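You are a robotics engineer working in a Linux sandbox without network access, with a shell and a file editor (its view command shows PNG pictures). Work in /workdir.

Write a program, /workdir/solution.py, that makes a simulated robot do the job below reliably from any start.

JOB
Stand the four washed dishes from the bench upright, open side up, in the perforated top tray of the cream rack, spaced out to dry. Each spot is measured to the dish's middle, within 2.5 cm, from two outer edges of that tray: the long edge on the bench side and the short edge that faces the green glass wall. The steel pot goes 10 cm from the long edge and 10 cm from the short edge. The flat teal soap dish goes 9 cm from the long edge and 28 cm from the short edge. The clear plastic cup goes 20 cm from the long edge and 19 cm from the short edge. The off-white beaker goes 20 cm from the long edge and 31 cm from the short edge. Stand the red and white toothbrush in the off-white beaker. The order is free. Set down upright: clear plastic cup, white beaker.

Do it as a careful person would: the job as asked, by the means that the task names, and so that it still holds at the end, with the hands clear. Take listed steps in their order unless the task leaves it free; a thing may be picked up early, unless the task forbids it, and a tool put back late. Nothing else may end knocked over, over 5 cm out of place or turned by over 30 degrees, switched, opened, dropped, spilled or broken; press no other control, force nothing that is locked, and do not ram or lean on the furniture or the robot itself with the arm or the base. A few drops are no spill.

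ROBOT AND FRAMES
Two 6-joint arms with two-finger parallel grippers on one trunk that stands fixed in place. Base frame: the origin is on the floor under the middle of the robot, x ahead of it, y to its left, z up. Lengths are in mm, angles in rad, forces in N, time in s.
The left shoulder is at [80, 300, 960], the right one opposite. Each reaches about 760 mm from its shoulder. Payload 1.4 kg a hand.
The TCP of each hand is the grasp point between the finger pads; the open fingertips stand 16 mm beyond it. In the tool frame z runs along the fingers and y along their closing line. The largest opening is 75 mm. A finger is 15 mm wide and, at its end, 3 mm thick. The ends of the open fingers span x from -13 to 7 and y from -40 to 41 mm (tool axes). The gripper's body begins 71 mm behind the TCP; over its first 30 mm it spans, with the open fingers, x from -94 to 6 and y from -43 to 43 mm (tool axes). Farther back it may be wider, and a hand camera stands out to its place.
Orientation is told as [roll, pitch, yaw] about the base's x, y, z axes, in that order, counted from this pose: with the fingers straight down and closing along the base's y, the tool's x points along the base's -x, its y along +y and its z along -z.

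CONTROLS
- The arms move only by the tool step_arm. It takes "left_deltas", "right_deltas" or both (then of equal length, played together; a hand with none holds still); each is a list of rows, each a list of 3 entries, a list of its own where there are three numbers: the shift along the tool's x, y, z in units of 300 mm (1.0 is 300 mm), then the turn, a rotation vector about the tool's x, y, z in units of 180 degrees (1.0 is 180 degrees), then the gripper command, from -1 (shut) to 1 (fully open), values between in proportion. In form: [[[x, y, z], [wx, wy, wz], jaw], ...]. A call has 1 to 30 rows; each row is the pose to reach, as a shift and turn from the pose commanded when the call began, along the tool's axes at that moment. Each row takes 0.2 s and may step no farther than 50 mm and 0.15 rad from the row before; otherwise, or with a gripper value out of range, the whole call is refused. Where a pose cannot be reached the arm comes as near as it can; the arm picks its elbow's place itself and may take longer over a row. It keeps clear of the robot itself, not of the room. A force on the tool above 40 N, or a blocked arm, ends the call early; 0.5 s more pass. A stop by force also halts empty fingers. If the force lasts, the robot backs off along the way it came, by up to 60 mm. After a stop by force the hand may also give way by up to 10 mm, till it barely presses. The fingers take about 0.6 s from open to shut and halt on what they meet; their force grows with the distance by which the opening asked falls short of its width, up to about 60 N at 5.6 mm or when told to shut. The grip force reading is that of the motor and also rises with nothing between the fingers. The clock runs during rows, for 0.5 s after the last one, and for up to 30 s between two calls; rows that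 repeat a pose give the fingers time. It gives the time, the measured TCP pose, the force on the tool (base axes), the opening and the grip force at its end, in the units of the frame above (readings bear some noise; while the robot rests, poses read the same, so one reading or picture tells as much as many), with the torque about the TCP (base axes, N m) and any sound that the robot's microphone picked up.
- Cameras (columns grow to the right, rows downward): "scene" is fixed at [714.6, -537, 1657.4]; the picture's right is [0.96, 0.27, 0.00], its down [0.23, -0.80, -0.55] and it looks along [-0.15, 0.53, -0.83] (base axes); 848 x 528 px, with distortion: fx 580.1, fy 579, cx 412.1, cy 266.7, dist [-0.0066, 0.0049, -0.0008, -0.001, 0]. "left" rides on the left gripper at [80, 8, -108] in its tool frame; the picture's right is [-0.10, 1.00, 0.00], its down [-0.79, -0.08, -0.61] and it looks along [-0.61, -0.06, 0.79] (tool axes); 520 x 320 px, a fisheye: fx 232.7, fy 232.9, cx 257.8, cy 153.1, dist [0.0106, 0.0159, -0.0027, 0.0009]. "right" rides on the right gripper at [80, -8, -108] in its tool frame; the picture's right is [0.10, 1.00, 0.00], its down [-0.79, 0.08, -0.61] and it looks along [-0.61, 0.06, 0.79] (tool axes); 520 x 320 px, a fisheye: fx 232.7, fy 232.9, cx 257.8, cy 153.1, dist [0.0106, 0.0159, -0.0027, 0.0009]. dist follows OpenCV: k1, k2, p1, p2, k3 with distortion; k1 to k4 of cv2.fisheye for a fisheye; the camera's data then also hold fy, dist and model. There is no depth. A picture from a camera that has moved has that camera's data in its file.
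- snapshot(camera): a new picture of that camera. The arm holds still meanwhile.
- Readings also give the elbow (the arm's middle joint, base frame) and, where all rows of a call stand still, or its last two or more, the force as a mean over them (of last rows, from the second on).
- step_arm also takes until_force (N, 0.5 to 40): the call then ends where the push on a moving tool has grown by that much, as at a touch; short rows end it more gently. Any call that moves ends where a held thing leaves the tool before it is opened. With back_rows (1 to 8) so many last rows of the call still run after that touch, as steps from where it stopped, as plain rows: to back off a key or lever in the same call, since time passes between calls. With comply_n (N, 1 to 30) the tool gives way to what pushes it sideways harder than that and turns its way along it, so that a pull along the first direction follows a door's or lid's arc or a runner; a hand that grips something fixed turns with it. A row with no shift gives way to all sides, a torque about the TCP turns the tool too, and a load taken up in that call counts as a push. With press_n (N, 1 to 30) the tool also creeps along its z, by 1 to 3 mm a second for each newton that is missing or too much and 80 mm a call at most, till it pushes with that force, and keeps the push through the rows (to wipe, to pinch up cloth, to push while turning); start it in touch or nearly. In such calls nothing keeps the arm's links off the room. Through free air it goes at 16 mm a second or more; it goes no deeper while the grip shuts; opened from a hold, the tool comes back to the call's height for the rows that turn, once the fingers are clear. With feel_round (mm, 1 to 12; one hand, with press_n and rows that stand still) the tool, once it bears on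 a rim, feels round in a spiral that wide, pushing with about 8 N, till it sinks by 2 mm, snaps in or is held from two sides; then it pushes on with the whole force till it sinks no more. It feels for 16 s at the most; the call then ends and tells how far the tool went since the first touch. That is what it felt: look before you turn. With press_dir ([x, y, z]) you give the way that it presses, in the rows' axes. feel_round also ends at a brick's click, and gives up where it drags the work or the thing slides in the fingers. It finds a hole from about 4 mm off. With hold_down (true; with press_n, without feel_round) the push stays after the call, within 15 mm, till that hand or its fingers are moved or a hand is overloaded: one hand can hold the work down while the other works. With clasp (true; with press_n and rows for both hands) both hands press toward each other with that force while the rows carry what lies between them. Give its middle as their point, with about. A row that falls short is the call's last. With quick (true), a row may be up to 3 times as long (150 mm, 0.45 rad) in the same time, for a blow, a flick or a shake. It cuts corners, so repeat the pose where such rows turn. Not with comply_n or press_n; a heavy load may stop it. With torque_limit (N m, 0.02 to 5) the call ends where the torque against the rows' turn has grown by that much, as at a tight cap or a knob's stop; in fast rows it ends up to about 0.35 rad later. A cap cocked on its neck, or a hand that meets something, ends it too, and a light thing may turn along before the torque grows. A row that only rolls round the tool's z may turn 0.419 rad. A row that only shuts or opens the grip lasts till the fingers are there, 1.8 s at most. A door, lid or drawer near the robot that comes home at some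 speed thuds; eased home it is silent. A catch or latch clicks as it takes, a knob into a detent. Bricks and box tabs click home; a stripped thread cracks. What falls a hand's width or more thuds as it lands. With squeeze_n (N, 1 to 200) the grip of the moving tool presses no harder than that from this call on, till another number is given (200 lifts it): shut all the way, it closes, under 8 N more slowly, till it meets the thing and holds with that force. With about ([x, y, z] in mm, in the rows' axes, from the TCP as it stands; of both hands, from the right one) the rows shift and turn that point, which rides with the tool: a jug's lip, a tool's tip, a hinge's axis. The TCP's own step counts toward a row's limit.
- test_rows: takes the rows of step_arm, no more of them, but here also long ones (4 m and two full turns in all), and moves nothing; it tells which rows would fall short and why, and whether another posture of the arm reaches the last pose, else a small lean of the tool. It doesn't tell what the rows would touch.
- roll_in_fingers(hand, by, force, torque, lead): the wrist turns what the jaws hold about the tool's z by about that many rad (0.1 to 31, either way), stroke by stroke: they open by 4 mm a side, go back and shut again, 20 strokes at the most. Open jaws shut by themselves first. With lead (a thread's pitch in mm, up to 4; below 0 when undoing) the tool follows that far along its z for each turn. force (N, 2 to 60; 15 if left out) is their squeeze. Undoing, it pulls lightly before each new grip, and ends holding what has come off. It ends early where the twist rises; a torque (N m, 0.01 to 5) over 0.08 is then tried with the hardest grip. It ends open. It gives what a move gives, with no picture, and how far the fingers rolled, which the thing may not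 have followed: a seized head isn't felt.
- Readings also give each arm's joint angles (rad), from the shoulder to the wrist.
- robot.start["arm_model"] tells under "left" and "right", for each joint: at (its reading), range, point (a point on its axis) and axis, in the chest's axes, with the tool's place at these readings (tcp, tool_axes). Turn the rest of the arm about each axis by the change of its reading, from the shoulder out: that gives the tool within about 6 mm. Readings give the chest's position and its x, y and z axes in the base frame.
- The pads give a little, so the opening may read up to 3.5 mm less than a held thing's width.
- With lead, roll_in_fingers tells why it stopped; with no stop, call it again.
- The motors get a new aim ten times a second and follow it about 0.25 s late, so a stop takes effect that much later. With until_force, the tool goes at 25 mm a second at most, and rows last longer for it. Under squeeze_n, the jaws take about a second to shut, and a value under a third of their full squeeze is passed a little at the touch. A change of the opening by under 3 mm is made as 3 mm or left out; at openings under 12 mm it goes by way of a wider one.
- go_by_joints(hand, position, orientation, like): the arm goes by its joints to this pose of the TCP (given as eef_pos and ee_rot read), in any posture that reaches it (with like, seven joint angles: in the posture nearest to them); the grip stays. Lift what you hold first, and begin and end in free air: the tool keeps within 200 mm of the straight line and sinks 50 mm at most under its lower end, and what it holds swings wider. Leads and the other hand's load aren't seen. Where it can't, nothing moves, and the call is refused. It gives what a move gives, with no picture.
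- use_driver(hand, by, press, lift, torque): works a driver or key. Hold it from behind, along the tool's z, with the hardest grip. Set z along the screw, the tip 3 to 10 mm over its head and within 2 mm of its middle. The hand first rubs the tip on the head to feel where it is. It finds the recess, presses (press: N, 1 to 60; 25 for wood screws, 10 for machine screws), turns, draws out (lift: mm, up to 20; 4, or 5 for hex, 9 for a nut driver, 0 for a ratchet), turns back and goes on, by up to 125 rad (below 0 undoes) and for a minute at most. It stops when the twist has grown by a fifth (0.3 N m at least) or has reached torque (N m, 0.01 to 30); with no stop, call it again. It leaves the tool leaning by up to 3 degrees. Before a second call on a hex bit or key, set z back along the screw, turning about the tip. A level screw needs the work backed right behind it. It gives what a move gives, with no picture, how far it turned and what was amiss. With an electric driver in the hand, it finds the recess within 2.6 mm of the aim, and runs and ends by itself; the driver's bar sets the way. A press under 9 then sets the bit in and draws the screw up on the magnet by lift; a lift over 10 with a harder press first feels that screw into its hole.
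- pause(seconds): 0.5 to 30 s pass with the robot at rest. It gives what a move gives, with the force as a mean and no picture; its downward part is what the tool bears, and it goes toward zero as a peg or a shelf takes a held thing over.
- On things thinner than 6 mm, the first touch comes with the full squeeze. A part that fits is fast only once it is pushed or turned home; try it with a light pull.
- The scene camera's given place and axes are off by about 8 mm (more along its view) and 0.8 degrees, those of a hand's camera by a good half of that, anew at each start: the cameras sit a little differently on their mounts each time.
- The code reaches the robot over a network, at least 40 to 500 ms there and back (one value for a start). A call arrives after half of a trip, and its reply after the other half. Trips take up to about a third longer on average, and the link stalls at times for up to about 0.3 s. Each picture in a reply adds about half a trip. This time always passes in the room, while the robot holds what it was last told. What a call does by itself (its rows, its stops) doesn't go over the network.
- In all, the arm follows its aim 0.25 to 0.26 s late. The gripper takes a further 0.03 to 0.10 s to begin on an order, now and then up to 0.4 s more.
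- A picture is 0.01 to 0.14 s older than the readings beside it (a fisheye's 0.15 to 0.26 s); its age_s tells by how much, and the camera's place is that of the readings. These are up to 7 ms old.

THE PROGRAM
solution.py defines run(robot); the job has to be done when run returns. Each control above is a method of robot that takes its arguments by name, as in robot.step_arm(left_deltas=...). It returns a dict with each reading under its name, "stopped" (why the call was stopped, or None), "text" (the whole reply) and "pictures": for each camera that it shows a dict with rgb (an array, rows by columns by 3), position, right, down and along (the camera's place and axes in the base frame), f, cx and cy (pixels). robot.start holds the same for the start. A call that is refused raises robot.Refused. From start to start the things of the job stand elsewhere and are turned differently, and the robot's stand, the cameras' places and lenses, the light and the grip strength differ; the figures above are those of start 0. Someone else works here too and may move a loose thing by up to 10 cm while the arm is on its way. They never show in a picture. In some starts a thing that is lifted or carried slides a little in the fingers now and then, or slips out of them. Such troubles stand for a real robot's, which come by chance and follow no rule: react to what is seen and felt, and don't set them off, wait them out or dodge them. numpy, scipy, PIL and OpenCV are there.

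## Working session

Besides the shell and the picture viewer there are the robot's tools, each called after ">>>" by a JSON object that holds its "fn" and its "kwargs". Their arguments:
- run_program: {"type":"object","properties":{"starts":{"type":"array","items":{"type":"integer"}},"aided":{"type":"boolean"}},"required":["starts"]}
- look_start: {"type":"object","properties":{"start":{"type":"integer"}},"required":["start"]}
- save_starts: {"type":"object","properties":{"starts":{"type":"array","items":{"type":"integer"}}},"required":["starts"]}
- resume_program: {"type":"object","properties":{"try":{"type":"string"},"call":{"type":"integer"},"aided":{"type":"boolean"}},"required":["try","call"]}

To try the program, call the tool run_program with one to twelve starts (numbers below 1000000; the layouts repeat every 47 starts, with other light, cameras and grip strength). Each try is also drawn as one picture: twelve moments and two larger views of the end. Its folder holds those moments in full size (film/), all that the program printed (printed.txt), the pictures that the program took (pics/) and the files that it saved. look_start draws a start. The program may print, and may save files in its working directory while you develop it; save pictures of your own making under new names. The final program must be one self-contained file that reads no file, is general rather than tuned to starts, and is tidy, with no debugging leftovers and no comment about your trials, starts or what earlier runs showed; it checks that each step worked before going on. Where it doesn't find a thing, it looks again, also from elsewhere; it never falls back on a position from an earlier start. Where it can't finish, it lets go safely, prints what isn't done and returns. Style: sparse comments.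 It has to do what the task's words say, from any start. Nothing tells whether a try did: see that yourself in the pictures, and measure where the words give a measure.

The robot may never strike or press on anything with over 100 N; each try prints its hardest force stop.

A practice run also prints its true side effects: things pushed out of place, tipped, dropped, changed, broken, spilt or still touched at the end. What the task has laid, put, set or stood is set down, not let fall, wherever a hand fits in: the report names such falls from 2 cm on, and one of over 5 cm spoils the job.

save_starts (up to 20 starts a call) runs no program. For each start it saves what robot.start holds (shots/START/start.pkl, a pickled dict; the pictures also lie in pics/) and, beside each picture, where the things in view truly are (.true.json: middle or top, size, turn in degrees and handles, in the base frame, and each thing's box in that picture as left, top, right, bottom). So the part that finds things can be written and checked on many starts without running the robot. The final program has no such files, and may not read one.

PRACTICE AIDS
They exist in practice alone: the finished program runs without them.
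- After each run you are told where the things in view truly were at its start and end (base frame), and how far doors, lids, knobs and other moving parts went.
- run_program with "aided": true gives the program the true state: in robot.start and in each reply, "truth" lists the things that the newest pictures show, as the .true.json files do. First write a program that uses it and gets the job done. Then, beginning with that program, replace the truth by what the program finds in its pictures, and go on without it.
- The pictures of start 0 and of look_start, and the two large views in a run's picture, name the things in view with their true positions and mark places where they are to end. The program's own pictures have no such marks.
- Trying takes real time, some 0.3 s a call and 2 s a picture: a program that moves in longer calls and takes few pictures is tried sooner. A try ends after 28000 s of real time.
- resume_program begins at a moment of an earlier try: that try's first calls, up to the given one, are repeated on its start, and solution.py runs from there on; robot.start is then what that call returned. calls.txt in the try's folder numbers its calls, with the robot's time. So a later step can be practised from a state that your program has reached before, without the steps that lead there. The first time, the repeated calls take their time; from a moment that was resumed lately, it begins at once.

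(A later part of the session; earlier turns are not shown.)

```bash
cd /workdir && cat src/d_finding.py src/e_arm.py
```

```text
# ---------------------------------------------------------------- finding things

COARSE, FINE = 2.0, 0.9
Fit = collections.namedtuple("Fit", "pose quality seen evidence")
BENCH_CELLS = shift(grid(np.arange(BENCH_EDGE, 540, 4), np.arange(-450, 560, 4), [BENCH_Z - TRAY_Z]))
TRAY_CELLS = shift(grid(np.arange(-120, 121, 4), np.arange(-176, 177, 4), [0]))


def edge_fit(view, thing, trials, blur):
    """For trial poses near the first: the summed support of the outline's runs, and how many are in view."""
    pose = trials[0]
    points, directions = thing.outline(origin(inverse(pose) @ view.pose))
    flat = points.reshape(-1, 3)
    along = view.project(apply(pose, flat + 0.3 * directions.reshape(-1, 3))) - view.project(apply(pose, flat))
    along = (along / (norm(along)[:, None] + 1e-9)).astype(np.float32)
    pixels = view.project(apply(trials, flat))
    across, down = (view.sample(image, pixels) for image in view.edges(blur, thing.shading))
    runs = (len(trials), -1, RUN, 3)
    normal = norm((across * along[:, 1:] - down * along[:, :1]).reshape(runs).mean(2))
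    tangent = norm((across * along[:, :1] + down * along[:, 1:]).reshape(runs)).mean(2)
    seen = view.sample(view.clear, pixels).reshape(runs[:3]).min(2)
    return (np.maximum(normal - 0.5 * tangent, 0) * seen).sum(1), seen.sum(1)


def tint_map(view, thing, cells):
    """How far each pixel has the thing's colour, judged against the colour of the ground at these cells."""
    smooth = cv2.GaussianBlur(view.channels, (0, 0), 1.0)
    pixels = view.project(origin(cells))[view.sees(origin(cells))]
    ground = np.median(view.sample(smooth, pixels), 0) if len(pixels) > 200 else np.median(smooth, (0, 1))
    return thing.tint(*np.moveaxis(smooth - ground, -1, 0)).astype(np.float32)


def tint_fit(view, tint, points, trials):
    pixels = view.project(apply(trials, points))
    seen = view.sample(view.clear, pixels)
    return (view.sample(tint, pixels) * seen).sum(1) / (0.2 * seen.sum(1) + 0.8 * len(points))


def fit(views, thing, pose, spread, tint=None, pivot=None, firmness=0.25):
    """The pose near the given one whose outline fits best. Spread: shifts and turns about the pivot frame.

    Quality is the outline's mean support (0 to 1), seen the number of its runs in view.
    """
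    spread = np.asarray(spread, float)
    free = np.flatnonzero(spread)
    if pivot is None:
        pivot = shift(apply(pose, thing.anchor[None])[0])
    inner = inverse(pivot) @ pose

    def poses(samples):
        changes = np.zeros((len(samples), 6))
        changes[:, free] = samples * spread[free]
        return pivot @ twist(changes) @ inner

    def support(trials, blur):
        total, seen = sum(np.array(edge_fit(view, thing, trials, blur)) for view in views)
        return (total + 0.3) / (seen + 2), seen, total - 0.15 * seen

    random = np.random.default_rng(0)
    samples = np.vstack([np.zeros(len(free)), random.normal(size=(600 * len(free), len(free)))])
    for step in range(5 + 2 * len(free)):
        trials = poses(samples)
        merit = support(trials, COARSE if step < 1 + len(free) // 2 else FINE)[2] - firmness * (samples ** 2).sum(1)
        if tint is not None:
            merit += 6 * tint_fit(views[0], tint, thing.body, trials)
        elite = samples[np.argsort(-merit)[:10 * len(free)]]
        a, b, c = elite[(random.random((3, 70 * len(free))) ** 2 * len(elite)).astype(int)]
        samples = np.vstack([elite, a + 0.5 * (b - c) * random.random((len(a), 1))
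                             + 0.2 * 0.7 ** step * random.normal(size=a.shape)])
    final = poses(samples[:1])
    return Fit(final[0], *(value[0] for value in support(final, FINE)))


def upright(pose):
    return pose[Z, Z] > 0.9


def on_ground(thing, pose, spread, rise=0):
    """The spread for fitting a thing that rests on something level."""
    return spread, spread, rise, 0, 0, 0 if thing.is_round and upright(pose) else spread / 70


def rate(view, thing, tint, guess):
    """Merit and pose of the best fit near a guess, judged by outline and colour."""
    found = fit([view], thing, guess, on_ground(thing, guess, 3), tint)
    return found.quality * np.sqrt(tint_fit(view, tint, thing.body, found.pose[None])[0]), found.pose


def search(view, thing, tint, cells, rests):
    """The best few of what rate gives for the thing in these resting poses, anywhere on these cells."""
    probes = thing.anchor[None] if thing is BRUSH else thing.body
    colour = tint_fit(view, tint, probes - thing.anchor * [1, 1, 0], cells)
    cells = cells[colour > (0.4 if thing is DISH else 0.18)]
    tiles = np.floor(origin(cells)[:, :2] / 60) @ [1, 100]
    rough = []
    for tile, rest in itertools.product(np.unique(tiles), rests):
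        trials = cells[tiles == tile] @ rest
        trials = np.roll(trials, len(trials) // 2, 0)
        total, seen = edge_fit(view, thing, trials, COARSE)
        merit = (total + 0.3) / (seen + 4) * np.sqrt(tint_fit(view, tint, thing.body, trials))
        rough.append((merit.max(), trials[merit.argmax()]))
    results = []
    for _, guess in sorted(rough, key=lambda result: -result[0]):
        if len(results) < 3 and all(norm(origin(guess) - origin(pose)) > 12 for _, pose in results):
            results.append(rate(view, thing, tint, guess))
    return results


def over_tray(pose, tray):
    return (abs(origin(inverse(tray) @ pose)[:2]) < TRAY_HALF).all()


def settled(thing, pose, tray):
    """The pose, moved up or down till the thing rests on the bench or the tray."""
    lowest = (apply(pose, thing.balls[:, :3])[:, Z] - thing.balls[:, 3]).min()
    return shift(0, 0, (TRAY_Z if over_tray(pose, tray) else BENCH_Z) - lowest) @ pose


def ground_tint(view, thing, tray, in_tray):
    """The thing's colour map for the bench, or for the tray, which was empty at first."""
    tint = tint_map(view, thing, tray @ BENCH_CELLS)
    return np.maximum(tint, tint_map(view, thing, tray @ TRAY_CELLS)) * view.changed if in_tray else tint


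def sightings(view, thing, tray, tipped):
    """Merits and poses for the thing on the bench or in the tray, if asked also on its side."""
    results = []
    for cells in (BENCH_CELLS, TRAY_CELLS):
        tint = ground_tint(view, thing, tray, cells is TRAY_CELLS)
        results += search(view, thing, tint, tray @ cells, thing.rests)
        if tipped and len(thing.tipped):
            results += [(0.85 * merit, pose) for merit, pose in search(view, thing, tint * view.changed, tray @ cells, thing.tipped)]
    return results


def brush_in(beaker, yaw, lean, spin):
    """The toothbrush with its handle's end on the beaker's bottom."""
    return (beaker @ turn(Z, yaw) @ shift(-42 * np.tan(lean), 0, 5) @ turn(Y, np.pi / 2 + lean) @ turn(X, spin)
            @ shift(-87, 0, -BRUSH.axis_z))


def standing_brush(view, tint, beaker):
    """Merit and pose of the toothbrush leaning in the beaker, found by its red head."""
    trials = brush_in(beaker, *grid(np.radians(np.arange(0, 360, 4)), np.radians([20, 23, 26, 28]), [0]).T)
    merit = tint_fit(view, tint, BRUSH.head, trials) + 0.2 * tint_fit(view, tint, BRUSH.body, trials)
    return 0.6 * merit.max(), trials[merit.argmax()]


def unchanged(before, after, points):
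    """The share of the earlier picture's edges round these points that are still there; 1 if they are hidden."""
    region = np.zeros_like(before.clear)
    cv2.fillConvexPoly(region, cv2.convexHull(before.project(points).round().astype(np.int32)), 1)
    region = (cv2.dilate(region, np.ones((5, 5), np.uint8)) & before.clear & after.clear) > 0
    old, new = (np.stack(view.edges(1.4, 0.4))[:, region] for view in (before, after))
    weight = (old ** 2).sum((0, 2))
    return ((weight * (old * new).sum((0, 2))).sum() + 2) / ((weight ** 2).sum() + 2)


# ---------------------------------------------------------------- moving an arm

class Setback(Exception):
    """A step did not work out; the job goes on from a fresh look."""


class Moved(Setback):
    """A thing is no longer where it was."""


PADS = np.array([[-5.0, -40, -12], [-5, 40, -12]])
FRICTION = np.radians([0.14, 0.2, 0.25, 0.22, 0.2, 0.2])
FRICTION_PER_TORQUE = np.radians([0, 0.05, 0.03, 0.05, 0, 0])


def gravity_torques(side, q):
    frames = link_frames(side, q)
    out = np.stack([np.cos(q[..., 0]), np.sin(q[..., 0]), 0 * q[..., 0]], -1)
    shoulder, elbow, end, _, hand = ((origin(frame) * out).sum(-1) / 100
                                     for frame in frames[:-1] + (frames[-1] @ shift(-40, 0, -110),))
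    return np.stack([0 * hand, 1.2 * elbow + 0.9 * end + hand - 3.1 * shoulder, 0.9 * end + hand - 1.9 * elbow,
                     hand - end, 0 * hand, 0 * hand], -1)


def joint_errors(side, q, errors):
    """How far the true joints lie from their readings: six offsets, and three joints that flex under gravity."""
    return errors[:6] + np.r_[0, errors[6:9], 0, 0] * gravity_torques(side, q)


class Arm:
    """One arm, moved in true joint angles. Its commands lead the aim by the joints' friction and by their sag."""

    def __init__(self, robot, name, side):
        self.robot, self.name, self.side = robot, name, side
        self.reading = robot.start
        self.errors = np.zeros(15)
        view = View(robot.start["pictures"][name])
        self.given_mount = inverse(self.read_pose()) @ view.pose
        fingers = fit([view.at(self.given_mount)], Fingers(), np.eye(4), (3, 3, 6, 0.006, 0.006, 0.006),
                      pivot=self.given_mount, firmness=0.08).pose
        self.pads_in_view = apply(inverse(self.given_mount) @ fingers, PADS)
        self.opening, self.load = OPEN, None
        self.lead, self.sag = np.zeros(6), np.zeros(6)
        self.command = self.read_aim = solve_joints(side, self.read_pose())

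    def read_pose(self):
        pose = shift(self.reading[self.name + "_eef_pos"])
        pose[:3, :3] = Rotation.from_euler("xyz", self.reading[self.name + "_ee_rot"]).as_matrix()
        return pose @ FINGERS_DOWN

    def true_joints(self, read):
        return read + joint_errors(self.side, read, self.errors)

    def read_joints(self, true):
        return true - joint_errors(self.side, true, self.errors)

    @property
    def aim(self):
        return self.true_joints(self.read_aim)

    @property
    def joints(self):
        return self.true_joints(solve_joints(self.side, self.read_pose()))

    @property
    def tool(self):
        return forward(self.side, self.joints)

    @property
    def miss(self):
        return origin(self.tool) - origin(forward(self.side, self.aim))

    @property
    def mount(self):
        return self.given_mount @ twist(self.errors[9:])

    @property
    def gap(self):
        return self.reading[self.name + "_finger_gap"]

    def margin(self, q):
        """The angle left to the nearest joint limit."""
        read = self.read_joints(q)
        return np.minimum(read - JOINT_LOW, JOINT_HIGH - read).min(-1)

    def friction(self):
        return FRICTION + FRICTION_PER_TORQUE * abs(gravity_torques(self.side, self.read_aim))

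    def joint_miss(self):
        """The turn of the joints that makes up for the miss, damped for when the arm is nearly straight."""
        back, weights = inverse(self.tool), np.repeat([1, 200], 3)
        slopes = untwist(back @ forward(self.side, self.joints + 1e-3 * np.eye(6))) * weights / 1e-3
        wanted = untwist(back @ forward(self.side, self.aim)) * weights
        return np.linalg.solve(slopes @ slopes.T + 45 ** 2 * np.eye(6), slopes @ wanted)

    def look(self):
        view = View(self.robot.snapshot(camera=self.name)["pictures"][self.name])
        view.joints = solve_joints(self.side, view.pose @ inverse(self.given_mount))
        view.tool = forward(self.side, self.true_joints(view.joints))
        view.pose = view.tool @ self.mount
        return view.hide(placed(view.tool, hand_balls(self.side, self.gap, camera=False)), 0.5)

    def send(self, commands, openings, **options):
        for first in range(0, len(commands), 30):
            part = commands[first:first + 30]
            steps = untwist(inverse(forward(self.side, self.command)) @ forward(self.side, part))
            rows = [[(step[:3] / 300).tolist(), (step[3:] / np.pi).tolist(), float(2 * opening / OPEN - 1)]
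                    for step, opening in zip(steps, openings[first:])]
            try:
                self.reading = self.robot.step_arm(**{self.name + "_deltas": rows}, **options)
            except self.robot.Refused as refusal:
                self.stay()
                raise Setback(f"a move of the {self.name} arm was refused: {refusal}")
            self.command = part[-1]
            expected = forward(self.side, self.command - self.lead - self.sag)
            if self.reading["stopped"] or norm(origin(self.read_pose()) - origin(expected)) > 40:
                self.stay()
                self.command = self.read_aim
                if "left the tool" in (self.reading["stopped"] or ""):
                    self.load = None
                raise Setback(f"the {self.name} arm was stopped: {self.reading['stopped'] or 'it fell short'}")

    def stay(self):
        """Take the place where the tool has got to as the aim."""
        self.read_aim = solve_joints(self.side, self.read_pose())

    def follow(self, path, pace=36.0, correct=True):
        """Go through these joint angles by at most pace mm a row, making up for the last miss unless in touch."""
        if correct:
            error = self.joint_miss()
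            lead = np.clip(self.lead + error, -self.friction(), self.friction())
            self.lead, self.sag = lead, np.clip(self.sag + self.lead + error - lead, -0.06, 0.06)
        commands = [self.command]
        for aim in np.clip(self.read_joints(np.array(path)), JOINT_LOW - 0.04, JOINT_HIGH + 0.04):
            change, self.read_aim = aim - self.read_aim, aim
            self.lead = np.clip(self.lead + 2 * change, -self.friction(), self.friction())
            commands.append(np.clip(aim + self.lead + self.sag, JOINT_LOW - 0.06, JOINT_HIGH + 0.06))
        poses = forward(self.side, np.array(commands))
        steps = untwist(inverse(poses[:-1]) @ poses[1:])
        effort = np.r_[0, np.cumsum(np.maximum(norm(steps[:, :3]), 280 * norm(steps[:, 3:])) / pace + 1e-6)]
        marks = np.linspace(0, effort[-1], int(effort[-1]) + 2)[1:]
        self.send(np.stack([np.interp(marks, effort, column) for column in np.transpose(commands)], -1),
                  np.full(len(marks), self.opening))

    def settle(self, tolerance=2.0):
        for _ in range(3):
            if norm(self.miss) > tolerance:
                self.follow([self.aim], 5)

    def glide(self, tool, pace=12.0, correct=True):
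        """Move the tool to this pose on a straight line."""
        start = forward(self.side, self.aim)
        path = solve_joints(self.side, start @ twist(np.linspace(0, 1, 9)[1:, None] * untwist(inverse(start) @ tool)))
        if self.margin(path).min() < -0.2 or norm(origin(forward(self.side, path[-1])) - origin(tool)) > 8:
            raise Setback(f"the {self.name} arm cannot reach that far")
        self.follow(path, pace, correct)

    def touch_down(self, tool, beyond):
        """Come down to this pose, and up to so much lower, until the tool is held up."""
        self.glide(shift(0, 0, 7) @ tool, 8)
        self.settle()
        for depth in np.arange(0, beyond + 0.1, 3.5):
            self.glide(shift(0, 0, -depth) @ tool, 4, correct=False)
            if self.miss[Z] > 3.5:
                break
        self.stay()
        self.follow([self.aim], correct=False)

    def grip(self, opening, rows=1, **options):
        self.opening = opening
        self.send(np.tile(self.command, (rows, 1)), np.linspace(min(self.gap, OPEN), opening, rows + 1)[1:], **options)
```

```bash
cd /workdir && cat src/f_room.py src/g_grasps.py src/h_calibration.py
```

```text
# ---------------------------------------------------------------- keeping clear

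def box_distance(points, low, high):
    outside = np.maximum(low - points, points - high)
    return norm(np.maximum(outside, 0)) + np.minimum(outside.max(-1), 0)


def clearance(balls, tray, things, sink=0.0):
    """The least room round each set of balls. Sink lowers bench and tray for fingertips and for what they hold."""
    room = np.full(balls.shape[:-1], 60.0)
    near = balls[..., Z] - balls[..., 3] < max([900] + [pose[Z, 3] + 2 * thing.size for thing, pose in things.items()]) + 60
    points, radius = balls[near][:, :3], balls[near][:, 3]
    local = apply(inverse(tray), points) + [0, 0, TRAY_Z]
    across, height = abs(local[:, :2]), local[:, Z]
    edge = (across - TRAY_HALF).max(1)
    fence = np.minimum(abs(edge) - 5, norm(across - (TRAY_HALF - 16)) - 15)
    floors = np.minimum(np.hypot(np.maximum(BENCH_EDGE - local[:, X], 0), np.maximum(height - BENCH_Z, 0))
                        + np.minimum(height - BENCH_Z, 0), np.maximum(edge, height - TRAY_Z))
    distances = [floors + sink * (radius < 10),
                 np.hypot(np.maximum(fence, 0), np.maximum(height - RIM_Z, 0)) + np.minimum(np.maximum(fence, height - RIM_Z), 0),
                 box_distance(points, [-60, -425, 0], [178, 425, 872])]
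    distances += [thing.distance(apply(inverse(pose), points)) for thing, pose in things.items()]
    room[near] = np.min(distances, 0) - radius
    return room.min(-1)


def route(arm, goal, tray, things):
    """A path in joint space that keeps clear, and keeps the arm's load low and level."""
    load, share = arm.load, np.linspace(0, 1, 25)
    margin = 22 if load and load[0].size < OPEN / 2 else 30
    line = arm.aim + share[:, None] * (goal - arm.aim)
    arcs = np.sin(np.pi * share[:, None] * [1, 2, 3])
    scale = np.array([0.5, 0.7, 0.8, 1.2, 1, 1]) / np.array([[1], [2], [3]])

    def room(q):
        balls = arm_balls(arm.side, q, max(arm.gap, arm.opening))
        if load:
            balls = np.concatenate([balls, placed(forward(arm.side, q) @ load[1], load[0].balls)], -2)
        return clearance(balls, tray, things)

    ends = room(line[[0, -1]])
    wanted = np.minimum(margin, np.minimum(ends[0] + 120 * share, ends[1] + 120 * (1 - share)))
    limit = min(0, arm.margin(line[[0, -1]]).min())

    def cost(bends):
        q = line + arcs @ (bends * scale)
        total = (np.maximum(wanted - room(q), 0) ** 2).sum(1) / 40 + 30 * (bends ** 2).sum((1, 2))
        if load:
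            carried = forward(arm.side, q) @ load[1]
            total += carried[..., Z, 3].mean(1) / 10 + 30 * (1 - carried[..., Z, Z]).mean(1) * (load[0] is not BRUSH)
        return total + 500 * np.maximum(limit - arm.margin(q), 0).sum(1)

    random = np.random.default_rng(0)
    best = np.zeros((1, 3, 6))
    if load or (room(line) < wanted - 1e-6).any():
        for step in range(14):
            a, b, c = best[random.integers(len(best), size=(3, 50))]
            trials = np.vstack([best, a + 0.5 * (b - c) + 0.2 * 0.78 ** step * random.normal(size=a.shape)])
            best = trials[np.argsort(cost(trials))[:6]]
    path = line + arcs @ (best[0] * scale)
    if (room(path) < np.minimum(wanted - 12, 6)).any() or arm.margin(path).min() < limit - 0.03:
        raise Setback(f"there is no clear way for the {arm.name} arm")
    return path[1:]


# ---------------------------------------------------------------- choosing a grasp

BACK_OFF = 55.0


# Ways to take a thing. In its frame: the tool on arrival, and once the shutting fingers have lined the thing up.
# A grasp that is not firm only serves to draw a far thing nearer.
Grasps = collections.namedtuple("Grasps", "arrival shut opening width cost firm", defaults=[True])
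Plan = collections.namedtuple("Plan", "cost thing arm arrival held opening width firm")


def leaning(tilt, depth):
    """The tool leaning toward -x, with the lowest corner of its fingertips this far below the origin."""
    return shift(-8 * np.sin(tilt), 0, TIP * np.cos(tilt) + 7 * abs(np.sin(tilt)) - depth) @ turn(Y, -tilt) @ FINGERS_DOWN


def brush_grasps():
    along, tilt, askew, flip = grid([-70, -50, -35, 10], np.radians(np.arange(-50, 51, 5)),
                                    np.radians(np.arange(-30, 31, 10)), [0, np.pi]).T
    at = shift(along, 0, 0) @ turn(Z, flip)
    return Grasps(at @ turn(Z, askew) @ leaning(tilt, 0), at @ leaning(tilt, 0), 34, 6,
                  12 * askew ** 2 + abs(along + 35) / 20)


def outside_grasps(tub, shortfalls, firm):
    yaw, tilt, depth, short = grid(np.radians(np.arange(0, 360, 10)), np.radians(np.arange(-70, 76, 5)), [22, 13], shortfalls).T
    poses = backed_off(shift(0, 0, tub.height - depth) @ turn(Z, yaw) @ turn(Y, -tilt) @ FINGERS_DOWN, short)
    return Grasps(poses, poses, OPEN, 2 * tub.radius(tub.height - 10),
                  tilt ** 2 + (22 - depth) / 6 + (short - 4) ** 2 / 12, firm)


def rim_grasps(tub):
    index, tilt, askew, flip = grid(np.arange(36), np.radians(np.arange(-60, 61, 10)),
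                                    np.radians(np.arange(0, 51, 10) if tub.height < tub.size else [0]), [0, np.pi]).T
    depth = min(tub.height - 6, 0.42 * tub.size)
    points, outward = (part[index.astype(int)] for part in
                       tub.ring(36, tub.radius(tub.height - depth / 2) - tub.lip / 2, tub.height - depth / 2))
    wall = shift(points) @ turn(Z, np.arctan2(outward[:, Y], outward[:, X]) - np.pi / 2) @ turn(X, -tub.flare)
    hand = turn(Z, flip) @ leaning(tilt, depth / 2)
    corner = (not tub.is_round) * abs(outward[:, X] * outward[:, Y])
    lever = norm(points[:, :2]) / 40 + abs(np.cross(points, outward)[:, Z]) / 10
    return Grasps(wall @ turn(X, -askew) @ hand, wall @ hand, 20 + depth, tub.lip,
                  1.5 * tilt ** 2 + 10 * askew + 12 * corner + lever + 3 * (tub.size < OPEN / 2))


def grasps(thing):
    if thing is BRUSH:
        return [brush_grasps()]
    if thing.size > OPEN / 2:
        return [rim_grasps(thing)]
    return [outside_grasps(thing, [4, 8, 12], True), rim_grasps(thing), outside_grasps(thing, [16, 20, 24], False)]


def goal_pose(thing, tray):
    return tray @ shift(TRAY_HALF[X] - thing.spot[0], thing.spot[1] - TRAY_HALF[Y], 0)


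def destinations(thing, tray, things):
    """Poses in which the thing may be let go, the poses just before them, and their costs."""
    yaws = np.radians(np.arange(0, 360, 10))
    if thing is not BRUSH:
        poses = goal_pose(thing, tray) @ turn(Z, yaws)
        return poses, shift(0, 0, 22) @ poses, 0 * yaws
    yaw, lean, spin = grid(yaws[::3], np.radians([7, 16]), yaws[::2]).T
    poses = brush_in(things[BEAKER], yaw, lean, spin)
    tips = apply(poses, np.array([[87, 0, BRUSH.axis_z]]))[:, 0]
    return poses, shift(origin(things[BEAKER]) + [0, 0, BEAKER.height + 22] - tips) @ poses, 6 * lean


def hand_cost(arm, tools, gap, tray, things, extra=None):
    """For each row of tool poses: a cost that grows as joints near their limits and the hand nears things."""
    q = solve_joints(arm.side, tools)
    margin = arm.margin(q).min(1)
    cost = np.where(margin > 0.02, np.maximum(0.25 - margin, 0) * 12, np.inf)
    for part in np.array_split(np.flatnonzero(margin > 0.02), 1 + len(q) // 400):
        room = clearance(arm_balls(arm.side, q[part], gap), tray, things, sink=30).min(1, initial=60)
        if extra:
            room = np.minimum(room, extra(part))
        cost[part] += np.where(room > 3, np.maximum(22 - room, 0) ** 2 / 40, np.inf)
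    return cost


def backed_off(tool, distance):
    return tool @ shift(0, 0, -np.asarray(distance, float))


def pick_costs(arm, thing, pose, arrival, opening, tray, others):
    tools = backed_off((pose @ arrival)[:, None], [0, 15, 35, BACK_OFF])

    def round_thing(part):
        balls = placed(inverse(pose) @ tools[part], hand_balls(arm.side, opening))
        return 3 * (thing.distance(balls[..., :3], hollow=True) - balls[..., 3]).min((1, 2))

    return hand_cost(arm, tools, opening, tray, others, round_thing)


def place_costs(arm, thing, held, opening, tray, others):
    """The destinations' costs for a thing that sits in the hand like this."""
    ends, overs, costs = destinations(thing, tray, others)
    final = ends @ inverse(held)
    tools = np.stack([final, overs @ inverse(held), backed_off(final, 25), backed_off(final, BACK_OFF)], 1)
    beside = {other: pose for other, pose in others.items() if thing is not BRUSH or other is not BEAKER}

    def round_load(part):
        return 10 + clearance(placed(ends[part], thing.balls), tray, beside, sink=40)

    return costs + hand_cost(arm, tools, opening, tray, others, round_load)


def stands(brush):
    return brush is not None and brush[Z, X] < -0.7


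def bystanders(things, thing):
    """What stays where it is while this thing is carried."""
    riders = (BEAKER, BRUSH) if thing is BEAKER and stands(things.get(BRUSH)) else (thing,)
    return {other: pose for other, pose in things.items() if other not in riders}


def choose_grasp(arms, thing, tray, things, failed):
    """The cheapest plan for taking the thing to its place, or None. Grasps like the failed ones cost more."""
    others = {other: pose for other, pose in things.items() if other is not thing}
    staying, best, bound = bystanders(things, thing), None, np.inf
    for ways, arm in itertools.product(grasps(thing), arms):
        costs = ways.cost + pick_costs(arm, thing, things[thing], ways.arrival, ways.opening, tray, others)
        for plan in failed:
            if plan.thing is thing and plan.arm is arm:
                costs = costs + 4 * (norm(untwist(plan.held @ ways.shut) / np.repeat([12, 0.3], 3)) < 1)
        for i in np.argsort(costs)[:60]:
            if costs[i] >= bound:
                break
            held = inverse(ways.shut[i])
            cost = costs[i] + (place_costs(arm, thing, held, ways.opening, tray, staying).min() if ways.firm else 5)
            if cost < bound:
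                best, bound = Plan(cost, thing, arm, ways.arrival[i], held, ways.opening, ways.width, ways.firm), cost
    return best


# ---------------------------------------------------------------- calibration

ERROR_SPREAD = np.r_[[0.035] * 6, [0.001] * 3, 3, 3, 6, [0.007] * 3]
USUAL_ERRORS = np.r_[[0] * 6, [0.001] * 3, [0] * 6]


def viewpoints(arm, target, tray, things):
    """Postures from which the hand's camera sees the target well, each as unlike the earlier ones as can be."""
    q = np.random.default_rng(1).uniform([-1.2, -0.7, 0.7, 0, -1, -1.7], [1.2, 1, 2.6, 1.35, 1, 1.7], (60000, 6))
    camera = forward(arm.side, q) @ arm.mount
    middle = origin(inverse(camera) @ target)
    reach = norm(middle)
    q = q[(middle @ [0, -0.3, 0.954] > 0.95 * reach) & (reach < 350) & (camera[:, Z, 3] - TRAY_Z > 0.66 * reach)]
    q = q[clearance(arm_balls(arm.side, q, OPEN), tray, things) > 35]
    apart = -norm(q - q.sum(0) / max(len(q), 1))
    for count in range(len(q)):
        chosen = q[apart.argmax()]
        yield chosen
        distance = norm((q - chosen) * [2, 2, 2, 1, 1, 0.6])
        apart = np.minimum(apart, distance) if count else distance


def adjust(arms, tray, sights):
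    """Fit the arms' errors and the tray's pose to the cameras' poses over the tray; gives that pose."""
    spread = np.r_[15, 15, 0.02, ERROR_SPREAD, ERROR_SPREAD]
    usual = np.r_[0, 0, 0, USUAL_ERRORS, USUAL_ERRORS]

    def moved(values):
        return tray @ shift(values[0], values[1], 0) @ turn(Z, values[2])

    def misfit(values):
        parts = [(values - usual) / spread]
        for arm, errors in zip(arms, values[3:].reshape(2, -1)):
            mount = arm.given_mount @ twist(errors[9:])
            parts.append((apply(inverse(mount), PADS) - arm.pads_in_view).ravel() / 0.6)
            if sights[arm]:
                q, seen = map(np.array, zip(*sights[arm]))
                camera = forward(arm.side, q + joint_errors(arm.side, q, errors)) @ mount
                parts.append((untwist(inverse(moved(values) @ seen) @ camera) / np.repeat([1.3, 0.0045], 3)).ravel())
        return np.concatenate(parts)

    values = least_squares(misfit, np.r_[0, 0, 0, arms[0].errors, arms[1].errors], loss="soft_l1", f_scale=2,
                           x_scale=spread, ftol=1e-4).x
    arms[0].errors, arms[1].errors = values[3:].reshape(2, -1)
    return moved(values)
```

```bash
cd /workdir && cat src/i_job.py; cat dbg.py verb.py
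```

```text
# ---------------------------------------------------------------- the job

FOUND = 0.25
CLEAR_FIT = {DISH: 0.46, CUP: 0.31, BEAKER: 0.33, BRUSH: 0.15, POT: 0.33}
ROUNDS = 22
BRUSH_SWEEP = Tub("the room that the toothbrush may lean into", 165, 68, 0, 0, None, None, None)


class Job:
    def __init__(self, robot):
        self.robot = robot
        self.arms = [Arm(robot, "left", 1), Arm(robot, "right", -1)]
        self.scene = self.first_scene = self.without_arms(View(robot.start["pictures"]["scene"]))
        self.tray = None
        self.things, self.missing, self.lost = {}, list(THINGS), set()
        self.doubts, self.failed, self.alarms = [], [], collections.Counter()

    def without_arms(self, view):
        for arm in self.arms:
            view.hide(arm_balls(arm.side, arm.joints, arm.gap, upper_arm=True), 8)
        return view

    def look(self):
        view = View(self.robot.snapshot(camera="scene")["pictures"]["scene"]).at(self.scene.pose)
        return self.without_arms(view)

    def obstacles(self):
        things = {**self.things, **(UNSEEN if set(self.missing) - self.lost else {})}
        if stands(things.get(BRUSH)):
            things[BRUSH_SWEEP] = things[BEAKER]
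        return things

    def park(self, arm):
        """Draw the arm aside, to where it hides least of the tray and the bench."""
        area = apply(self.tray, grid(np.arange(-130, 480, 20), np.arange(-300, 440, 20), [0, 50]))
        postures = np.array([(arm.side * swing, *rest, 0, 0) for swing in (0.6, 0.9, 1.2)
                             for rest in ((-0.1, 1.75, 1.1), (-0.5, 2.15, 0.9))])
        blank = copy.copy(self.scene)

        def hidden(q):
            blank.clear = np.ones_like(self.scene.clear)
            return (~blank.hide(arm_balls(arm.side, q, OPEN, upper_arm=True), 8).sees(area)).sum() + 20 * abs(q[0])

        goal = min(postures, key=hidden)
        if abs(goal - arm.aim).max() > 0.1:
            try:
                path = route(arm, goal, self.tray, self.obstacles())
            except Setback:
                path = [arm.aim - [0, 0.35, 0, 0, 0, 0], goal]
            arm.follow(path)

    def views(self, arm, target, count):
        for q in itertools.islice(viewpoints(arm, target, self.tray, self.obstacles()), count):
            with contextlib.suppress(Setback):
                arm.follow(route(arm, q, self.tray, self.obstacles()))
                yield arm.look()

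    def calibrate(self):
        self.tray = find_tray(self.scene)
        for arm in self.arms:
            arm.follow([arm.aim - [0, 0.35, 0, 0, 0, 0]])
        for swing in (0.6, 1.2):
            if self.tray is None:
                for arm in self.arms:
                    arm.follow([np.r_[arm.side * swing, arm.aim[1:]]])
                self.scene = self.look()
                self.tray = find_tray(self.scene)
        if self.tray is None:
            raise Setback("the rack's tray is nowhere to be seen")
        for arm in self.arms:
            self.park(arm)
        rough, sights = self.tray, {arm: [] for arm in self.arms}
        for arm in self.arms:
            for view in self.views(arm, self.tray, 14):
                found = register(view, self.tray)
                if found:
                    sights[arm].append((view.joints, found[0]))
                    self.tray = adjust(self.arms, rough, sights)
                if len(sights[arm]) == 7:
                    break
            self.park(arm)
        view = self.look()
        found = register(view, rough) or register(self.scene, rough)
        if not found or min(map(len, sights.values())) < 3:
            raise Setback("the cameras cannot make out the tray's holes")
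        self.scene = self.first_scene = view.at(self.tray @ found[0])

    def doubted(self, thing, pose):
        """How often the hand's camera has failed to find the thing at this place."""
        return sum(other is thing and norm(origin(pose) - origin(place)) < 12 for other, place in self.doubts)

    def locate(self, view, thing, stayed):
        """The likeliest pose of the thing in this picture, or None. Stayed: merit and pose where it last was."""
        def credit(merit, pose):
            return merit - 0.07 * self.doubted(thing, pose)

        results = sightings(view, thing, self.tray, tipped=thing in self.things and credit(*stayed) < FOUND + 0.1)
        merit, pose = max(results + [stayed], key=lambda result: credit(*result))
        return pose if merit > FOUND else None

    def find(self, view):
        """Look for the missing things in this picture, first for those that seem to be where they last were."""
        stayed = {thing: (0, self.tray) for thing in self.missing}
        for thing in set(self.missing) & set(self.things):
            last = self.things[thing]
            tint = ground_tint(view, thing, self.tray, over_tray(last, self.tray))
            if thing is BRUSH and stands(last):
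                merit, pose = standing_brush(view, tint, self.things[BEAKER])
            else:
                merit, pose = rate(view, thing, tint, settled(thing, last, self.tray))
            stayed[thing] = 1.25 * merit, pose
        for thing in sorted(self.missing, key=lambda thing: (stayed[thing][0] < FOUND + 0.1, thing is CUP, thing is BRUSH)):
            rest = copy.copy(view)
            for other in set(THINGS) - {BRUSH, *self.missing}:
                rest.hide_thing(other, self.things[other])
            pose = self.locate(rest, thing, stayed[thing])
            if pose is not None:
                self.things[thing] = pose
                self.missing.remove(thing)

    def survey(self):
        """Find all things with the scene camera, and those that it misses with the hands' cameras."""
        view = self.look()
        view.compare(self.first_scene)
        if unchanged(self.scene, view, apply(self.tray, on_floor(HOLES))) < 0.3:
            moved = find_tray(view)
            self.tray = self.tray if moved is None else moved
        self.scene, self.missing = view, list(THINGS)
        self.find(view)
        places = [self.things[thing] for thing in self.missing if thing in self.things]
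        for place in places + list(self.tray @ shift([0, 300, 300, 300], [0, 50, -200, 300], 0)):
            arm = self.arms[int(place[Y, 3] < 0)]
            if set(self.missing) - self.lost:
                for view in self.views(arm, place, 1):
                    self.find(view)
                self.park(arm)
        self.lost = set(self.missing)

    def watch(self, arm):
        """Pictures from the hand's and the scene camera, once it is clear that nothing has been moved."""
        hand, scene = arm.look(), self.look()
        uncovered, things = copy.copy(scene), self.things
        if arm.load:
            uncovered.hide_thing(arm.load[0], hand.tool @ arm.load[1])
            things = bystanders(things, arm.load[0])
        for thing, pose in things.items():
            if self.alarms[thing] < 3 and unchanged(self.scene, uncovered, apply(pose, thing.balls[:, :3])) < 0.4:
                self.alarms[thing] += 1
                raise Moved(f"the {thing.name} has been moved")
        return hand, scene

    def facing(self, view, thing, pose):
        return view.facing(apply(pose, thing.anchor[None])[0], self.tray, bystanders(self.things, thing))

    def travel(self, arm, tool):
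        path = route(arm, solve_joints(arm.side, tool), self.tray, bystanders(self.things, arm.load and arm.load[0]))
        arm.follow(path[:18], 22 if arm.load else 36)
        arm.follow(path[18:], 20 if arm.load else 30)

    def approach(self, plan):
        """Bring the open fingers round the thing, taking its pose anew on the way in."""
        arm, thing = plan.arm, plan.thing
        arm.opening = plan.opening
        self.travel(arm, backed_off(self.things[thing] @ plan.arrival, BACK_OFF))
        for distance in (30, 12):
            pose = self.things[thing]
            found = fit([self.facing(self.watch(arm)[0], thing, pose)], thing, pose, on_ground(thing, pose, 3.5, 3.5))
            if found.seen > 12 and found.quality < CLEAR_FIT[thing] * 0.75 ** self.doubted(thing, pose):
                self.doubts.append((thing, pose))
                raise Moved(f"the {thing.name} is not where it seemed to be")
            self.things[thing] = found.pose
            tool = found.pose @ plan.arrival
            arm.glide(backed_off(tool, distance))
        if thing is BRUSH:
            arm.touch_down(tool, 7)
        else:
            arm.settle()
            arm.glide(tool, 5)
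            arm.settle(3)

    def lift(self, plan):
        arm, thing = plan.arm, plan.thing
        arm.grip(0, squeeze_n=thing.squeeze)
        if not max(plan.width - 6, 0.5) < arm.gap < plan.width + 12:
            raise Setback(f"the fingers missed the {thing.name}")
        arm.load = thing, plan.held
        arm.stay()
        arm.glide(shift(0, 0, 32) @ backed_off(arm.tool, 10), 6, correct=False)
        if not self.see_load(arm) and plan.width < 6:
            raise Setback(f"the {thing.name} is not to be seen in the hand")

    def see_load(self, arm):
        """Take the load's pose in the hand anew from the pictures; tells whether they show it."""
        thing, held = arm.load
        views = self.watch(arm)
        tool = views[0].tool
        views = [self.facing(view, thing, tool @ held) for view in views]
        spread = np.array([4, 1, 3, 0.02, 0.08, 0.02] if thing is BRUSH else [4, 1.5, 4, 0.06, 0.08, 0.06])
        near, far = (fit(views, thing, tool @ held, scale * spread, pivot=tool) for scale in (1, 2.5))
        found = far if far.evidence > near.evidence + 2 else near
        if found.quality < 0.22:
            return False
        now = inverse(tool) @ found.pose
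        arm.load = thing, now @ turn(Z, -heading(inverse(held) @ now) * thing.is_round)
        return True

    def destination(self, plan):
        """Where to let go of the load, and the pose just before that."""
        thing, others = plan.thing, bystanders(self.things, plan.thing)
        if not plan.firm:
            way = (self.things[thing] @ plan.arrival)[:3, Z] * [-1, -1, 0]
            ends = shift(np.outer([45, 35, 25, 15], way)) @ self.things[thing]
            end = ends[np.minimum(clearance(placed(ends, thing.balls), self.tray, others, sink=30), 10).argmax()]
            return end, shift(0, 0, 22) @ end
        ends, overs, _ = destinations(thing, self.tray, others)
        costs = place_costs(plan.arm, thing, plan.arm.load[1], plan.opening, self.tray, others)
        if not np.isfinite(costs.min()):
            raise Setback(f"the {thing.name} cannot be set down the way it sits in the hand")
        return ends[costs.argmin()], overs[costs.argmin()]

    def set_down(self, plan, end, over):
        arm, thing = plan.arm, plan.thing
        self.travel(arm, over @ inverse(arm.load[1]))
        self.see_load(arm)
        grip = inverse(arm.load[1])
        arm.glide(over @ grip)
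        if thing is BRUSH and stands(end):
            arm.settle()
            arm.glide(shift(0, 0, 40) @ end @ grip, 10)
        arm.touch_down(end @ grip, 10.5)
        self.things[thing], arm.load = end, None
        arm.grip(plan.opening, rows=4)
        arm.glide(backed_off(arm.tool, 25))
        arm.glide(backed_off(forward(arm.side, arm.aim), BACK_OFF - 25))

    def withdraw(self, plan):
        """After a setback: put back what the hand still holds, let go and rise clear."""
        arm = plan.arm
        home = self.things[plan.thing]
        for rise in (0, 0.07, 0.07):
            if arm.load:
                with contextlib.suppress(Setback):
                    grip = inverse(arm.load[1])
                    arm.follow([arm.aim - [0, rise, 0, 0, 0, 0]], 10)
                    self.travel(arm, shift(0, 0, 22) @ home @ grip)
                    arm.touch_down(home @ grip, 14)
                    break
        arm.load = None
        arm.grip(plan.opening, rows=4)
        arm.stay()
        arm.follow([arm.aim - [0, 0.04, 0, 0, 0, 0]], 10)
        arm.follow([arm.aim + [0, -0.22, 0.12, 0, 0, 0]], 20)

    def fetch(self, plan):
        try:
            self.approach(plan)
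            self.lift(plan)
            self.set_down(plan, *self.destination(plan))
        except Setback as setback:
            print(setback)
            if not isinstance(setback, Moved):
                self.failed.append(plan)
            self.withdraw(plan)

    def in_place(self, thing, tolerance=15):
        if thing in self.missing:
            return False
        pose = self.things[thing]
        if thing is BRUSH:
            return stands(pose) and BEAKER not in self.missing and upright(self.things[BEAKER])
        return upright(pose) and norm(origin(pose) - origin(goal_pose(thing, self.tray))) < tolerance

    def next_plan(self):
        for thing in THINGS:
            ready = thing is not BRUSH or self.in_place(BEAKER, 22)
            if ready and thing not in self.missing and not self.in_place(thing) and sum(plan.thing is thing for plan in self.failed) < 6:
                plan = choose_grasp(self.arms, thing, self.tray, self.things, self.failed)
                if plan:
                    return plan
        return None

    def work(self):
        self.calibrate()
        for rounds_left in range(ROUNDS, -1, -1):
            try:
                for arm in self.arms:
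                    self.park(arm)
                self.survey()
                plan = rounds_left and self.next_plan()
                if not plan:
                    return
                self.fetch(plan)
            except Setback as setback:
                print(setback)


def run(robot):
    job = Job(robot)
    try:
        job.work()
    except Setback as setback:
        print(setback)
    undone = [thing.name for thing in THINGS if not job.in_place(thing, 23)]
    print("Not in place: " + ", ".join(undone) if undone else "Everything is in place.")


# ================= DEBUG
import pickle, time, traceback
np.set_printoptions(precision=1, suppress=True, linewidth=200)
LOG = []
SEEN = {}; STATE = {}
class Spy:
    def __init__(s, r): s.r = r; s.start = r.start; s.Refused = r.Refused; s.n = 0; s.pics = 0; s.note(r.start)
    def note(s, out):
        for t in out.get('truth') or []: SEEN[t['name'].split()[-1]] = t
    def __getattr__(s, k):
        def f(**kw):
            out = getattr(s.r, k)(**kw); s.n += 1; s.note(out)
            LOG.append((s.n, k, kw, {a: b for a, b in out.items() if a != 'arm_model'}))
            if k == 'snapshot' and 'JOB' in globals(): STATE[s.n] = {KEYS[t]: p for t, p in JOB.things.items() if t in KEYS}
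            if out.get('stopped'): print('STOPPED', out['stopped'])
            extra = [l for l in out['text'].split('\n') if l and not l.startswith(('time_s', 'left', 'right', 'chest'))]
            if extra and k != 'snapshot': say('TEXT', extra[:3])
            return out
        return f
def wrap(owner, name, after):
    get = (lambda: globals()[name]) if owner is None else (lambda: getattr(owner, name))
    inner = get()
    def f(*a, **k):
        t = time.time(); r = inner(*a, **k); after(r, time.time() - t, *a, **k); return r
    if owner is None: globals()[name] = f
    else: setattr(owner, name, f)
def d6(p): e = untwist(p); return np.r_[e[:3], np.degrees(e[3:])]
def miss(arm): return arm.miss
KEYS = {POT: 'pot', DISH: 'dish', CUP: 'cup', BEAKER: 'beaker', BRUSH: 'toothbrush'}
def versus(thing, pose):
    t = SEEN.get(KEYS[thing]); tr = SEEN.get('tray')
    if not t or not tr: return ''
    true = shift(tr['top']) @ turn(Z, np.radians(tr['yaw'] + 90))
    mid = [0, 3, 5.] if thing is BRUSH else [0, 0, thing.height / 2]
    return f"err {apply(inverse(JOB.tray) @ pose, np.array([mid]))[0] - apply(inverse(true), np.array([t['centre']], float))[0]} tilt {t['tilt']}/{np.degrees(np.arccos(min(1, abs(pose[2, 0 if thing is BRUSH else 2])))):.0f}"
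OUT = open('dbg.txt', 'w'); _print = print
def print(*a):
    _print(f'#{SPY.n}', *a); say(*a)
def say(*a): _print(f'#{SPY.n}', *a, file=OUT, flush=True)
VERBOSE = globals().get('VERBOSE', 1)
def _send(r, t, arm, aims, *a, **k):
    if VERBOSE > 1: say('   send', len(aims), 'miss', miss(arm), 'F', arm.reading[arm.name + '_wrist_force'], 'gap', arm.gap)
wrap(Arm, 'send', _send)
wrap(Arm, 'touch_down', lambda r, t, arm, tool, b: say('down', origin(arm.tool) - origin(tool)))
wrap(Arm, 'grip', lambda r, t, arm, o, *a, **k: say('grip', o, 'gap', arm.gap, 'F', arm.reading[arm.name + '_finger_force'], 'miss', miss(arm)))
def _fit(r, t, views, thing, pose, spread, tint=None, **k):
    if thing in KEYS and views[0].fisheye and tint is None:
        say('fit', len(views), thing.name, f'q {r[1]:.2f} seen {r[2]:.0f} ev {r[3]:.1f}', 'moved', d6(inverse(pose) @ r[0]), versus(thing, r[0]))
        FITS.append((SPY.n - 1, KEYS[thing], [v.pose for v in views], pose, tuple(r), views[0].tool))
FITS = []
wrap(None, 'fit', _fit)
wrap(None, 'choose_grasp', lambda r, t, arms, thing, tray, things, failed: say('PLAN', thing.name, r and (r.arm.name, f'cost {r.cost:.1f} tilt {np.degrees(np.arccos(-(things[thing] @ r.arrival)[2, 2])):.0f} askew {norm(d6(r.held @ r.arrival)[3:]):.0f}', origin(r.arrival).round().tolist())))
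wrap(Job, 'calibrate', lambda r, t, job: say('CAL', f'{t:.0f}s', origin(job.tray), np.degrees(heading(job.tray)).round(1), SEEN.get('tray'), [(np.degrees(a.errors[:6]), a.errors[6:9] * 1000, a.errors[9:12]) for a in job.arms]))
wrap(Job, 'survey', lambda r, t, job, *a, **k: say('SURVEY', [(KEYS[th], origin(inverse(job.tray) @ p).round().tolist(), versus(th, p)) for th, p in job.things.items() if th in KEYS]))
def _unch(r, t, a, b, pts):
    if r < 0.7: say('unchanged', round(r, 2), origin(inverse(JOB.tray) @ shift(pts.mean(0))).round().tolist())
wrap(None, 'unchanged', _unch)
wrap(Job, 'locate', lambda r, t, job, view, thing, stayed: (r is None or 0 < stayed[0] < .35 or view.fisheye) and say('locate', thing.name, 'hand' if view.fisheye else '', f'stayed {stayed[0]:.2f}', r is not None))
def _init(r, t, job, robot):
    global JOB; JOB = job
wrap(Job, '__init__', _init)
_run = run
def run(robot):
    global SPY
    SPY = Spy(robot); t = time.time()
    try:
        _run(SPY)
    except Exception:
        print(traceback.format_exc())
    print(f'time {time.time() - t:.0f} cpu {time.process_time():.0f}')
    pickle.dump(dict(log=LOG, state=STATE, mounts=[a.given_mount for a in JOB.arms], fits=FITS, tray=JOB.tray, scene=JOB.scene.pose, errors=[a.errors for a in JOB.arms], start=dict(robot.start)), open('log.pkl', 'wb'))
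VERBOSE = 2
```

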